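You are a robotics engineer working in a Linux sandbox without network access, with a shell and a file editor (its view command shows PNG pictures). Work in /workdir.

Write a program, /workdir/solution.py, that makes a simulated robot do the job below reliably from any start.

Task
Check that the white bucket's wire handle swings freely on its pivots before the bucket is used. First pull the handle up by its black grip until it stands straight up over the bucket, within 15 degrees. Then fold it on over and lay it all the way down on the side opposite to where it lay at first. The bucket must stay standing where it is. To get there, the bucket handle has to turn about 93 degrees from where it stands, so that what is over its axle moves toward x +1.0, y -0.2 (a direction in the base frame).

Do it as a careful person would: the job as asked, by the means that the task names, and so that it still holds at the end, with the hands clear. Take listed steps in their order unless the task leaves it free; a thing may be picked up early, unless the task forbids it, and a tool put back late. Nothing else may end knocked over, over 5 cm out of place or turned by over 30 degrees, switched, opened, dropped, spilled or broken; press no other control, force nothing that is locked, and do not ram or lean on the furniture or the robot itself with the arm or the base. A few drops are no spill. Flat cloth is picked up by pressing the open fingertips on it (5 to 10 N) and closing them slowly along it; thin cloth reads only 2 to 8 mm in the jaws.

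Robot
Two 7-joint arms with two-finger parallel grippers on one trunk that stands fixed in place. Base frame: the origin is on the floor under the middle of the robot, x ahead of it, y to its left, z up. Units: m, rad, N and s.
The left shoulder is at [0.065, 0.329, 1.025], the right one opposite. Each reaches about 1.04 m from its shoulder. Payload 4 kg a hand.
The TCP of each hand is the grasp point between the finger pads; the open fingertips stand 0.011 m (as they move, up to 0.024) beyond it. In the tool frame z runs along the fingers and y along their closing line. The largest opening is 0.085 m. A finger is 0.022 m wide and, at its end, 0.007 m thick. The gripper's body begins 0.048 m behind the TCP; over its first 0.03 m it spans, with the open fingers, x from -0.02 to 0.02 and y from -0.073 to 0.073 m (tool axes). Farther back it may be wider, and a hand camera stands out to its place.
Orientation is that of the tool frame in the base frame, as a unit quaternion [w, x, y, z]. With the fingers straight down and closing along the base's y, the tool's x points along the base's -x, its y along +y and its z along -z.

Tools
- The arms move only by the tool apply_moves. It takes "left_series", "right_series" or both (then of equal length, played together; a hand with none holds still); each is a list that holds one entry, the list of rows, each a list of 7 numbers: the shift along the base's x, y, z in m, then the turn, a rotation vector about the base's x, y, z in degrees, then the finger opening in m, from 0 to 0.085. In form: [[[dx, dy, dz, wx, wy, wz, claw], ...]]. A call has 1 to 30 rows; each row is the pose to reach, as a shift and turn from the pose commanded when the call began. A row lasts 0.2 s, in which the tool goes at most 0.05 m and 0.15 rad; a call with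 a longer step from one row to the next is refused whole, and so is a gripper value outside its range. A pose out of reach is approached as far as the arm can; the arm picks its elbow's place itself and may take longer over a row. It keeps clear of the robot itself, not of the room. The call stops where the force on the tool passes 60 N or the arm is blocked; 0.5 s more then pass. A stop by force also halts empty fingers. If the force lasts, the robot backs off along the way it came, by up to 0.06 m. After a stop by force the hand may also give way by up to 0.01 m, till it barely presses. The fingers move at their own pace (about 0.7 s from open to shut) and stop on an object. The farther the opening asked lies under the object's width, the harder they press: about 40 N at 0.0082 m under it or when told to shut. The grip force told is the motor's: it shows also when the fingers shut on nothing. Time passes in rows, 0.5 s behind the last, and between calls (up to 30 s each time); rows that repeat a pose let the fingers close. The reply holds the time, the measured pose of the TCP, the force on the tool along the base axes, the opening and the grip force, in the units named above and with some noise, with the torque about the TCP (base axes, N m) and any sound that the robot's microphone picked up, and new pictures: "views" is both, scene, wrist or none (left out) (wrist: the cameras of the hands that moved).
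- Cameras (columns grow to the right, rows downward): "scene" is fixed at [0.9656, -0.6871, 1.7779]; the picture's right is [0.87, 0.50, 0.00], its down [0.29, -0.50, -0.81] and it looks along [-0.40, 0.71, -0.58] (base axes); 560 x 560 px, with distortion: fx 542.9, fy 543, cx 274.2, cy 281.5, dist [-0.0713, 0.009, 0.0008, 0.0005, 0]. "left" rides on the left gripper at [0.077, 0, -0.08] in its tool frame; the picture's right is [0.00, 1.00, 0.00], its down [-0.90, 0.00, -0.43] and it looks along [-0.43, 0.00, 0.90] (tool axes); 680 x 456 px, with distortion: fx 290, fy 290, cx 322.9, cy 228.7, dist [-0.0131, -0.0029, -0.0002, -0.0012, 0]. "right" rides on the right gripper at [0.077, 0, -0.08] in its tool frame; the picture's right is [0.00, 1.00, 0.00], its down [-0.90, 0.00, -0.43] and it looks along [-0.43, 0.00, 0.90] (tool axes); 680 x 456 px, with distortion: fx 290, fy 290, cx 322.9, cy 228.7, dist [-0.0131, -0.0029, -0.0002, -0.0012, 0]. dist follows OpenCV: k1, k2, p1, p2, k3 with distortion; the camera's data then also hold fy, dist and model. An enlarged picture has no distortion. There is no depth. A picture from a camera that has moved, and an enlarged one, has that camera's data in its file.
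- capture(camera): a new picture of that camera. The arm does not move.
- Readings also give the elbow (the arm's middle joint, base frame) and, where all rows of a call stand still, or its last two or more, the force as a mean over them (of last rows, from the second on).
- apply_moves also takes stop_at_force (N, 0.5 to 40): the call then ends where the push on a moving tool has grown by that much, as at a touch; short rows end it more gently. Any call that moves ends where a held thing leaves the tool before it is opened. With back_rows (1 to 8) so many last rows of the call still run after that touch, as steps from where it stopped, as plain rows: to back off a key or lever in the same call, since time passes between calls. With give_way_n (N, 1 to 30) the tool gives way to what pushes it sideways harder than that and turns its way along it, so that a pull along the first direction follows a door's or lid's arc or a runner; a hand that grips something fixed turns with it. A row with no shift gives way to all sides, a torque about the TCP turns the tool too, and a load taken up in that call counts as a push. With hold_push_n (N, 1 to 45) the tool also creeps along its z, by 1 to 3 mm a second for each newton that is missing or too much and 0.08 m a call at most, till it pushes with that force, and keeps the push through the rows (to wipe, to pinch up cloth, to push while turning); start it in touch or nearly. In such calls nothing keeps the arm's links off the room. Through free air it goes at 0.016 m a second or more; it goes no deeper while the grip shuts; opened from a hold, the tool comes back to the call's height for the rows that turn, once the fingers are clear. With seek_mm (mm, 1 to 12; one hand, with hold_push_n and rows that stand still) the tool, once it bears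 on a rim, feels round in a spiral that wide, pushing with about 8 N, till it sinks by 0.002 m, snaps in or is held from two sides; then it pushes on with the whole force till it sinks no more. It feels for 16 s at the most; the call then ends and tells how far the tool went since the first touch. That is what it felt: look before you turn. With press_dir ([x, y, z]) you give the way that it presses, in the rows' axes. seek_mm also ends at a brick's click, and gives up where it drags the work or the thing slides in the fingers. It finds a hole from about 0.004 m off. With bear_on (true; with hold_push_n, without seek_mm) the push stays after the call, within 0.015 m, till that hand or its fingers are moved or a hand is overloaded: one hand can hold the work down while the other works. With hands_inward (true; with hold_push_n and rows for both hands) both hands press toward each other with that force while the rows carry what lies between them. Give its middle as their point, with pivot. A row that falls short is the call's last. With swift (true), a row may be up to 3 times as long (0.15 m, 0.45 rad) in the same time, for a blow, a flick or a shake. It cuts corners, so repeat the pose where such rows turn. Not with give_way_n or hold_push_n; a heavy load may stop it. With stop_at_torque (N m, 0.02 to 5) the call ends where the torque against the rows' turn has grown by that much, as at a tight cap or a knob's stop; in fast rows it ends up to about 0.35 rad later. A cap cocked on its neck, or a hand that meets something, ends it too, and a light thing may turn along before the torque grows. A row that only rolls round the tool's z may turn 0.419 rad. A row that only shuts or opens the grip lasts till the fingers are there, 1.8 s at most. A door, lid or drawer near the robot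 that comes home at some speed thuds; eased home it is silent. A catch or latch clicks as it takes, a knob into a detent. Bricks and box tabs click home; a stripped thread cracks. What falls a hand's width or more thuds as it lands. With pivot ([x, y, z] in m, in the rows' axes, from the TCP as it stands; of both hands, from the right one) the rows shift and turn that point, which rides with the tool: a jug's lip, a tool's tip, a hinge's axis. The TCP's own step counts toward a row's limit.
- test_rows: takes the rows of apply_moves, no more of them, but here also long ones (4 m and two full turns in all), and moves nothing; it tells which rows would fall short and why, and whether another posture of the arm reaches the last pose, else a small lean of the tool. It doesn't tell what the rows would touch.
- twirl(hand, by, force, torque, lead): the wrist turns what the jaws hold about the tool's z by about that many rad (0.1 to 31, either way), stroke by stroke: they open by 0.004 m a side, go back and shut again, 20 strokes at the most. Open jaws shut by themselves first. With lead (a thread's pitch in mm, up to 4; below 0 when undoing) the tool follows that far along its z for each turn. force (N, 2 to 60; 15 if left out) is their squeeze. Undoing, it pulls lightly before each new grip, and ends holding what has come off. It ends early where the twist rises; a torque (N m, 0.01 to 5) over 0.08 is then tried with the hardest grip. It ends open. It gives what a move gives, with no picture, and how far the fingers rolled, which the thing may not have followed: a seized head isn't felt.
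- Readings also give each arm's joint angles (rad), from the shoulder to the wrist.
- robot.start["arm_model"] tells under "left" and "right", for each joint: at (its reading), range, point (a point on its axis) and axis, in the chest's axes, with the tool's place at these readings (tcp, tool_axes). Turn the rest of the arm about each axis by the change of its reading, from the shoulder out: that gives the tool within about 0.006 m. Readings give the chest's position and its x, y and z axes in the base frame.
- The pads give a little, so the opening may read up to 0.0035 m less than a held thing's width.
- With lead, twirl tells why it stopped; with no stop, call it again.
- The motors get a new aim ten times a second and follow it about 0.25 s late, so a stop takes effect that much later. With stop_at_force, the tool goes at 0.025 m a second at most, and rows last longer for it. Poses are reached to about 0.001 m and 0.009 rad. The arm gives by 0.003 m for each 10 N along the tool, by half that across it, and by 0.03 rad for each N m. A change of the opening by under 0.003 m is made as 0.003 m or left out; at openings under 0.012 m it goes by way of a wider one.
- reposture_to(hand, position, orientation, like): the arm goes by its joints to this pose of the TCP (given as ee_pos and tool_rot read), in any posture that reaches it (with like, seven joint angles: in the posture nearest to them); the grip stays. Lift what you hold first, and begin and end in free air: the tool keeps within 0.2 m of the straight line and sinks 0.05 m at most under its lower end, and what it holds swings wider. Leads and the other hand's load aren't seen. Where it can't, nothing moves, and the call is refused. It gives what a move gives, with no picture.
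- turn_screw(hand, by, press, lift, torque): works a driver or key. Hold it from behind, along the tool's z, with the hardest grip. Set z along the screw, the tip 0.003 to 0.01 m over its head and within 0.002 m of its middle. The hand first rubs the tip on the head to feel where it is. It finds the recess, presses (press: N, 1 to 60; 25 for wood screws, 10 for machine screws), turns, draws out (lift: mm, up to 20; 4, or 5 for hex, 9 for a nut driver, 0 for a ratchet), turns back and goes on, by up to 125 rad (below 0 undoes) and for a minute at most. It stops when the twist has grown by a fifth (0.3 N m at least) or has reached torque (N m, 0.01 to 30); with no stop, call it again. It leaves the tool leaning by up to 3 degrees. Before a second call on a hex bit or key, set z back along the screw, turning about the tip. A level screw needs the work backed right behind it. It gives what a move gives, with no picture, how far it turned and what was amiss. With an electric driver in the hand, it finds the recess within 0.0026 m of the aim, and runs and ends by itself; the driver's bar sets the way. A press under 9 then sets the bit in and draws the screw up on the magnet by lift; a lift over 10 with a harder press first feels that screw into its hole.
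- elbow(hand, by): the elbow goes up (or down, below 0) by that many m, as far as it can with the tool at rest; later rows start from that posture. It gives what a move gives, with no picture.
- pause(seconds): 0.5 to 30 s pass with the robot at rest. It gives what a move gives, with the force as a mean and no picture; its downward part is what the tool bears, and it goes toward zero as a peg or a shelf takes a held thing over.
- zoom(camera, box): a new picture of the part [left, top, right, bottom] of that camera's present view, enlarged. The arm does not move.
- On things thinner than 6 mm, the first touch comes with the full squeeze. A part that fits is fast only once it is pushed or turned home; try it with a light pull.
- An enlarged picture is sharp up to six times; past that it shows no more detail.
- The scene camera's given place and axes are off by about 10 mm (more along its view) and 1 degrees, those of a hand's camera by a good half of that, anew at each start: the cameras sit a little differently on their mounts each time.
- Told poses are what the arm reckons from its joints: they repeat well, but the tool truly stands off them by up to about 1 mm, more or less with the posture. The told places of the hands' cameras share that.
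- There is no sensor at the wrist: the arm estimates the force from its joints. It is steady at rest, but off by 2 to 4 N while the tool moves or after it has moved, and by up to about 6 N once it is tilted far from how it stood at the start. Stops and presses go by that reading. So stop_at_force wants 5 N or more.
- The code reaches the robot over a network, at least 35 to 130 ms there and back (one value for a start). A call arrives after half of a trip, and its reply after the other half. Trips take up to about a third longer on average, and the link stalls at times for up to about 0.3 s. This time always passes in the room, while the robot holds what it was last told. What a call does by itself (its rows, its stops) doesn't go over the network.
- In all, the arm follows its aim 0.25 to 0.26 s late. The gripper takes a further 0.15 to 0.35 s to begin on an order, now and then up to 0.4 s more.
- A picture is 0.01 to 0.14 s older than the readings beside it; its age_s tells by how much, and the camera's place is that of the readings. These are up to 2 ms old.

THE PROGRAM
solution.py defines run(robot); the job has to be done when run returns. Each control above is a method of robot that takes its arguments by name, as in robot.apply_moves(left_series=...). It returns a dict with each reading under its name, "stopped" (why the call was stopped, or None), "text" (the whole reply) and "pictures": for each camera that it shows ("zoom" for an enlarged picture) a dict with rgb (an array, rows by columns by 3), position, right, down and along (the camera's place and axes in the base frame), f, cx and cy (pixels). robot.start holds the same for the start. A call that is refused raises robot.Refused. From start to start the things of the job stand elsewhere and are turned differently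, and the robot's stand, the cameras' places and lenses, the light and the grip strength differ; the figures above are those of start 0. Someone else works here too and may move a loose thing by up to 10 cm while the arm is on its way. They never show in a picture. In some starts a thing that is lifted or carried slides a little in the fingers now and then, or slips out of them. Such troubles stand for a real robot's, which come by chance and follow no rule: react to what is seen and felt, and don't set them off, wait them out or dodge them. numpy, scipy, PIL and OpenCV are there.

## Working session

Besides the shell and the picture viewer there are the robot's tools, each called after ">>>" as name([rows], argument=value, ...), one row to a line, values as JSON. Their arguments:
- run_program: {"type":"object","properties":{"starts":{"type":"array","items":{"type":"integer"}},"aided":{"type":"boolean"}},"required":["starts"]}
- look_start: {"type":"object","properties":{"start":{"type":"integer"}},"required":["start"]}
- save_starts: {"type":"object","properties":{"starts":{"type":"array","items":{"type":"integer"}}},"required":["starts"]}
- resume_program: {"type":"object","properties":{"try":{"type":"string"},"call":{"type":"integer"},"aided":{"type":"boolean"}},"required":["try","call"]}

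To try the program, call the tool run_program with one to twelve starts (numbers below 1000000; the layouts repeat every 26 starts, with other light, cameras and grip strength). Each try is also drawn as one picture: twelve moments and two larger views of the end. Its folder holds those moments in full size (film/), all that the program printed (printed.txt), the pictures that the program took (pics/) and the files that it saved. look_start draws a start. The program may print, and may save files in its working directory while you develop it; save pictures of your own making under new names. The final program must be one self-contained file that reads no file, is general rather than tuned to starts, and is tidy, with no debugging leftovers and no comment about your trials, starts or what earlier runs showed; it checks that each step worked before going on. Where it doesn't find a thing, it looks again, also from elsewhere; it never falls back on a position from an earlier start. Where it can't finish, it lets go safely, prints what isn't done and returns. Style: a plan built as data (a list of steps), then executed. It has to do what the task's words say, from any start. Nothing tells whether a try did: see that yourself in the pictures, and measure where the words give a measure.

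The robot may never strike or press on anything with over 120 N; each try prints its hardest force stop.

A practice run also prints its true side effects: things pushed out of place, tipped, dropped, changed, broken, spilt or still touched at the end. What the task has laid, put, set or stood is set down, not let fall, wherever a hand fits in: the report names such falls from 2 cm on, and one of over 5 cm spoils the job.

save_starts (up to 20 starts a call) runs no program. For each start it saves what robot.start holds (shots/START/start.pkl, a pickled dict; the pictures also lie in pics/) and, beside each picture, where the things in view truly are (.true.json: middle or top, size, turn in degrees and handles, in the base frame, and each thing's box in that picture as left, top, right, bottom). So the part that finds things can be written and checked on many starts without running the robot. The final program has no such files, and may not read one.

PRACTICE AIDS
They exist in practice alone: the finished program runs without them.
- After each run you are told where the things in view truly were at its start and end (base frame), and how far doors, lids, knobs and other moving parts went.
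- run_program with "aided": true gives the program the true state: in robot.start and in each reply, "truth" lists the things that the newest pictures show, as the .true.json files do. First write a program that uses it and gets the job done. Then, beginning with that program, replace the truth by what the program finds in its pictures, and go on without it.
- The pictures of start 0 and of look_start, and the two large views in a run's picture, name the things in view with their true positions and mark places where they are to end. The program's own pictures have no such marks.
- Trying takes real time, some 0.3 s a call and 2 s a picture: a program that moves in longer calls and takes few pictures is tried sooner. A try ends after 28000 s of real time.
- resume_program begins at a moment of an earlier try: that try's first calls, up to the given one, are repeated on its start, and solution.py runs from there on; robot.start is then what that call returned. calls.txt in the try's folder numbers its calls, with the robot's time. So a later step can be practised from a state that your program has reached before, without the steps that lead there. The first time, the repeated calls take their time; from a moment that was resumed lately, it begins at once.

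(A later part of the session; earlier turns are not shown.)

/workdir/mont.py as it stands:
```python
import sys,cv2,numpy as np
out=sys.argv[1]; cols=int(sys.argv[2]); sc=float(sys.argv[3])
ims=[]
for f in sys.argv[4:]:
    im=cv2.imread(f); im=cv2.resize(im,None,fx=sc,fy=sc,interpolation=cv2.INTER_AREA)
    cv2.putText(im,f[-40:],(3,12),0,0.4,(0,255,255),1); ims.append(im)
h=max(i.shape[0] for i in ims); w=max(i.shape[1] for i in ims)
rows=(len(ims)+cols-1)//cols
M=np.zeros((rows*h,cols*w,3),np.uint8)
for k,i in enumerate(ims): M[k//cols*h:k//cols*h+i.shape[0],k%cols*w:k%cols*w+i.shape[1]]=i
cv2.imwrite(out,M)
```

>>> run_program(starts=[1040,1041,1042,1043,1044,1045,1046,1047,1048,1049,1050,1051])

```text
start 1040: the program ran to its end; ended at 126 s after 55 calls; force stops 0; side effects: none; picture: runs/028_start1040/film.png
truly, at the start (base frame, m): bucket handle middle [0.639, 0.037, 1.138], turned to 93.0 degrees (shut 93.0, open -93.0); bucket middle [0.768, 0.006, 1.032], turned -104.0 degrees
truly, at the end (base frame, m): bucket handle middle [0.894, -0.026, 1.138], turned to -93.0 degrees (shut 93.0, open -93.0); bucket middle [0.767, 0.011, 1.032], turned -106.0 degrees; vibrating plate middle [1.02, -0.36, 0.989], slid to 0.0 (shut -0.002, open 0.005)
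truly, parts that move: bucket handle turns from 93 (shut) to -93 (open) degrees: 93 at the start, -93 to 93 on the way, -93 at the end; vibrating plate slides from -2 (shut) to 5 (open) mm: 0 at the start, 0 to 0 on the way, 0 at the end
Done: the handle stood upright and now lies on the other side.

start 1041: the program ran to its end; ended at 133 s after 55 calls; force stops 0; side effects: none; picture: runs/028_start1041/film.png
truly, at the start (base frame, m): bucket handle middle [0.535, 0.029, 1.138], turned to 93.0 degrees (shut 93.0, open -93.0); bucket middle [0.666, 0.011, 1.032], turned -98.0 degrees
truly, at the end (base frame, m): bucket handle middle [0.797, -0.006, 1.138], turned to -93.0 degrees (shut 93.0, open -93.0); bucket middle [0.665, 0.008, 1.032], turned -96.0 degrees
truly, parts that move: bucket handle turns from 93 (shut) to -93 (open) degrees: 93 at the start, -93 to 93 on the way, -93 at the end; vibrating plate slides from -2 (shut) to 5 (open) mm: 0 at the start, 0 to 0 on the way, 0 at the end; vibrator switch turns from 0 (shut) to 50 (open) degrees: -0 at the start, -0 to -0 on the way, -0 at the end
Done: the handle stood upright and now lies on the other side.

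start 1042: the program ran to its end; ended at 126 s after 54 calls; force stops 0; side effects: none; picture: runs/028_start1042/film.png
truly, at the start (base frame, m): bucket handle middle [0.605, -0.054, 1.138], turned to 93.0 degrees (shut 93.0, open -93.0); bucket middle [0.716, 0.018, 1.032], turned -57.0 degrees
truly, at the end (base frame, m): bucket handle middle [0.824, 0.086, 1.138], turned to -93.0 degrees (shut 93.0, open -93.0); bucket middle [0.714, 0.012, 1.032], turned -56.0 degrees
truly, parts that move: bucket handle turns from 93 (shut) to -93 (open) degrees: 93 at the start, -93 to 93 on the way, -93 at the end; finishing drawer slides from 0 (shut) to 360 (open) mm: 0 at the start, 0 to 0 on the way, 0 at the end
Done: the handle stood upright and now lies on the other side.

start 1043: the program ran to its end; ended at 211 s after 48 calls; force stops 0; side effects: none; picture: runs/028_start1043/film.png
truly, at the start (base frame, m): bucket handle middle [0.541, 0.152, 1.138], turned to 93.0 degrees (shut 93.0, open -93.0); bucket middle [0.662, 0.098, 1.032], turned -114.0 degrees
truly, at the end (base frame, m): bucket handle middle [0.541, 0.152, 1.138], turned to 93.0 degrees (shut 93.0, open -93.0); bucket middle [0.662, 0.098, 1.032], turned -114.0 degrees
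truly, parts that move: bucket handle turns from 93 (shut) to -93 (open) degrees: 93 at the start, 93 to 93 on the way, 93 at the end
Could not bring the hands up to the bucket: the bucket isn't where it was seen.
Could not find the bucket and its grip: the pictures don't show the grip.
Could not find the bucket and its grip: the pictures don't show the grip.
Could not bring the hands up to the bucket: the bucket isn't where it was seen.
Could not find the bucket and its grip: the pictures don't show the grip.
Could not find the bucket and its grip: the pictures don't show the grip.
Not done: find the bucket and its grip; bring the hands up to the bucket; take the handle by its grip; stand the handle upright; fold the handle over; pass the handle to the other hand; lay the handle down on the other side.

start 1044: the program ran to its end; ended at 121 s after 55 calls; force stops 0; side effects: none; picture: runs/028_start1044/film.png
truly, at the start (base frame, m): bucket handle middle [0.621, 0.036, 1.138], turned to 93.0 degrees (shut 93.0, open -93.0); bucket middle [0.753, 0.044, 1.032], turned -87.0 degrees
truly, at the end (base frame, m): bucket handle middle [0.883, 0.055, 1.138], turned to -93.0 degrees (shut 93.0, open -93.0); bucket middle [0.751, 0.041, 1.032], turned -84.0 degrees
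truly, parts that move: bucket handle turns from 93 (shut) to -93 (open) degrees: 93 at the start, -93 to 93 on the way, -93 at the end
Done: the handle stood upright and now lies on the other side.

start 1045: the program ran to its end; ended at 130 s after 55 calls; force stops 0; side effects: none; picture: runs/028_start1045/film.png
truly, at the start (base frame, m): bucket handle middle [0.633, -0.065, 1.138], turned to 93.0 degrees (shut 93.0, open -93.0); bucket middle [0.763, -0.039, 1.032], turned -78.0 degrees
truly, at the end (base frame, m): bucket handle middle [0.886, -0.011, 1.138], turned to -93.0 degrees (shut 93.0, open -93.0); bucket middle [0.757, -0.042, 1.032], turned -76.0 degrees
truly, parts that move: bucket handle turns from 93 (shut) to -93 (open) degrees: 93 at the start, -93 to 93 on the way, -93 at the end; finishing drawer slides from 0 (shut) to 360 (open) mm: 0 at the start, 0 to 0 on the way, 0 at the end; vibrating plate slides from -2 (shut) to 5 (open) mm: 0 at the start, 0 to 0 on the way, 0 at the end
Done: the handle stood upright and now lies on the other side.

start 1046: the program ran to its end; ended at 121 s after 54 calls; force stops 0; side effects: none; picture: runs/028_start1046/film.png
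truly, at the start (base frame, m): bucket handle middle [0.749, 0.256, 1.138], turned to 93.0 degrees (shut 93.0, open -93.0); bucket middle [0.776, 0.126, 1.032], turned -168.0 degrees
truly, at the end (base frame, m): bucket handle middle [0.801, -0.002, 1.138], turned to -93.0 degrees (shut 93.0, open -93.0); bucket middle [0.778, 0.129, 1.032], turned -170.0 degrees
truly, parts that move: bucket handle turns from 93 (shut) to -93 (open) degrees: 93 at the start, -93 to 93 on the way, -93 at the end
Done: the handle stood upright and now lies on the other side.

start 1047: the program ran to its end; ended at 122 s after 54 calls; force stops 0; side effects: none; picture: runs/028_start1047/film.png
truly, at the start (base frame, m): bucket handle middle [0.608, 0.043, 1.138], turned to 93.0 degrees (shut 93.0, open -93.0); bucket middle [0.722, 0.111, 1.032], turned -59.0 degrees
truly, at the end (base frame, m): bucket handle middle [0.832, 0.176, 1.138], turned to -93.0 degrees (shut 93.0, open -93.0); bucket middle [0.72, 0.104, 1.032], turned -57.0 degrees
truly, parts that move: bucket handle turns from 93 (shut) to -93 (open) degrees: 93 at the start, -93 to 93 on the way, -93 at the end
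Done: the handle stood upright and now lies on the other side.

start 1048: the program ran to its end; ended at 126 s after 55 calls; force stops 0; side effects: none; picture: runs/028_start1048/film.png
truly, at the start (base frame, m): bucket handle middle [0.619, -0.01, 1.138], turned to 93.0 degrees (shut 93.0, open -93.0); bucket middle [0.748, -0.04, 1.032], turned -103.0 degrees
truly, at the end (base frame, m): bucket handle middle [0.872, -0.069, 1.138], turned to -93.0 degrees (shut 93.0, open -93.0); bucket middle [0.744, -0.032, 1.032], turned -106.0 degrees; vibrating plate middle [0.97, -0.36, 0.989], slid to 0.0 (shut -0.002, open 0.005)
truly, parts that move: bucket handle turns from 93 (shut) to -93 (open) degrees: 93 at the start, -93 to 93 on the way, -93 at the end; vibrating plate slides from -2 (shut) to 5 (open) mm: 0 at the start, 0 to 0 on the way, 0 at the end; finishing drawer slides from 0 (shut) to 360 (open) mm: 0 at the start, 0 to 0 on the way, 0 at the end
Done: the handle stood upright and now lies on the other side.

start 1049: the program ran to its end; ended at 121 s after 55 calls; force stops 0; side effects: none; picture: runs/028_start1049/film.png
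truly, at the start (base frame, m): bucket handle middle [0.609, 0.057, 1.138], turned to 93.0 degrees (shut 93.0, open -93.0); bucket middle [0.74, 0.038, 1.032], turned -98.0 degrees
truly, at the end (base frame, m): bucket handle middle [0.867, 0.02, 1.138], turned to -93.0 degrees (shut 93.0, open -93.0); bucket middle [0.737, 0.043, 1.032], turned -100.0 degrees; vibrating plate middle [0.97, -0.31, 0.989], slid to 0.0 (shut -0.002, open 0.005); vibrator switch middle [0.875, -0.32, 0.929], turned to -0.0 degrees (shut 0.0, open 50.0)
truly, parts that move: bucket handle turns from 93 (shut) to -93 (open) degrees: 93 at the start, -93 to 93 on the way, -93 at the end; vibrating plate slides from -2 (shut) to 5 (open) mm: 0 at the start, 0 to 0 on the way, 0 at the end; vibrator switch turns from 0 (shut) to 50 (open) degrees: -0 at the start, -0 to -0 on the way, -0 at the end; vibration dial turns from 0 (shut) to 120 (open) degrees: 0 at the start, 0 to 0 on the way, 0 at the end
Done: the handle stood upright and now lies on the other side.

start 1050: the program ran to its end; ended at 118 s after 56 calls; force stops 0; side effects: none; picture: runs/028_start1050/film.png
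truly, at the start (base frame, m): bucket handle middle [0.682, -0.184, 1.138], turned to 93.0 degrees (shut 93.0, open -93.0); bucket middle [0.726, -0.059, 1.032], turned -20.0 degrees
truly, at the end (base frame, m): bucket handle middle [0.768, 0.065, 1.138], turned to -93.0 degrees (shut 93.0, open -93.0); bucket middle [0.727, -0.061, 1.032], turned -18.0 degrees
truly, parts that move: bucket handle turns from 93 (shut) to -93 (open) degrees: 93 at the start, -93 to 93 on the way, -93 at the end; vibrating plate slides from -2 (shut) to 5 (open) mm: 0 at the start, 0 to 0 on the way, 0 at the end; finishing drawer slides from 0 (shut) to 360 (open) mm: 0 at the start, 0 to 0 on the way, 0 at the end
Done: the handle stood upright and now lies on the other side.

start 1051: the program ran to its end; ended at 122 s after 54 calls; force stops 0; side effects: none; picture: runs/028_start1051/film.png
truly, at the start (base frame, m): bucket handle middle [0.567, 0.146, 1.138], turned to 93.0 degrees (shut 93.0, open -93.0); bucket middle [0.699, 0.137, 1.032], turned -94.0 degrees
truly, at the end (base frame, m): bucket handle middle [0.826, 0.125, 1.138], turned to -93.0 degrees (shut 93.0, open -93.0); bucket middle [0.694, 0.139, 1.032], turned -96.0 degrees
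truly, parts that move: bucket handle turns from 93 (shut) to -93 (open) degrees: 93 at the start, -93 to 93 on the way, -93 at the end; vibrating plate slides from -2 (shut) to 5 (open) mm: 0 at the start, 0 to 0 on the way, 0 at the end
Done: the handle stood upright and now lies on the other side.
```

```bash
cd /workdir && cp solution.py solution_v4.py; ls runs/028_start1043/pics/*.png | head -24 | xargs -n1 basename | tr '\n' ' '; python mont.py pics/m.png 4 0.75 $(ls runs/028_start1043/pics/*.png | sed -n '4,19p')
```

```text
000_left.png 000_right.png 000_scene.png 002_left.png 004_right.png 005_scene.png 010_scene.png 011_left.png 012_right.png 017_left.png 018_right.png 019_scene.png 024_scene.png 025_left.png 026_right.png 027_scene.png 032_scene.png 033_left.png 034_right.png 035_scene.png 040_scene.png 041_left.png 042_right.png 047_left.png 
```

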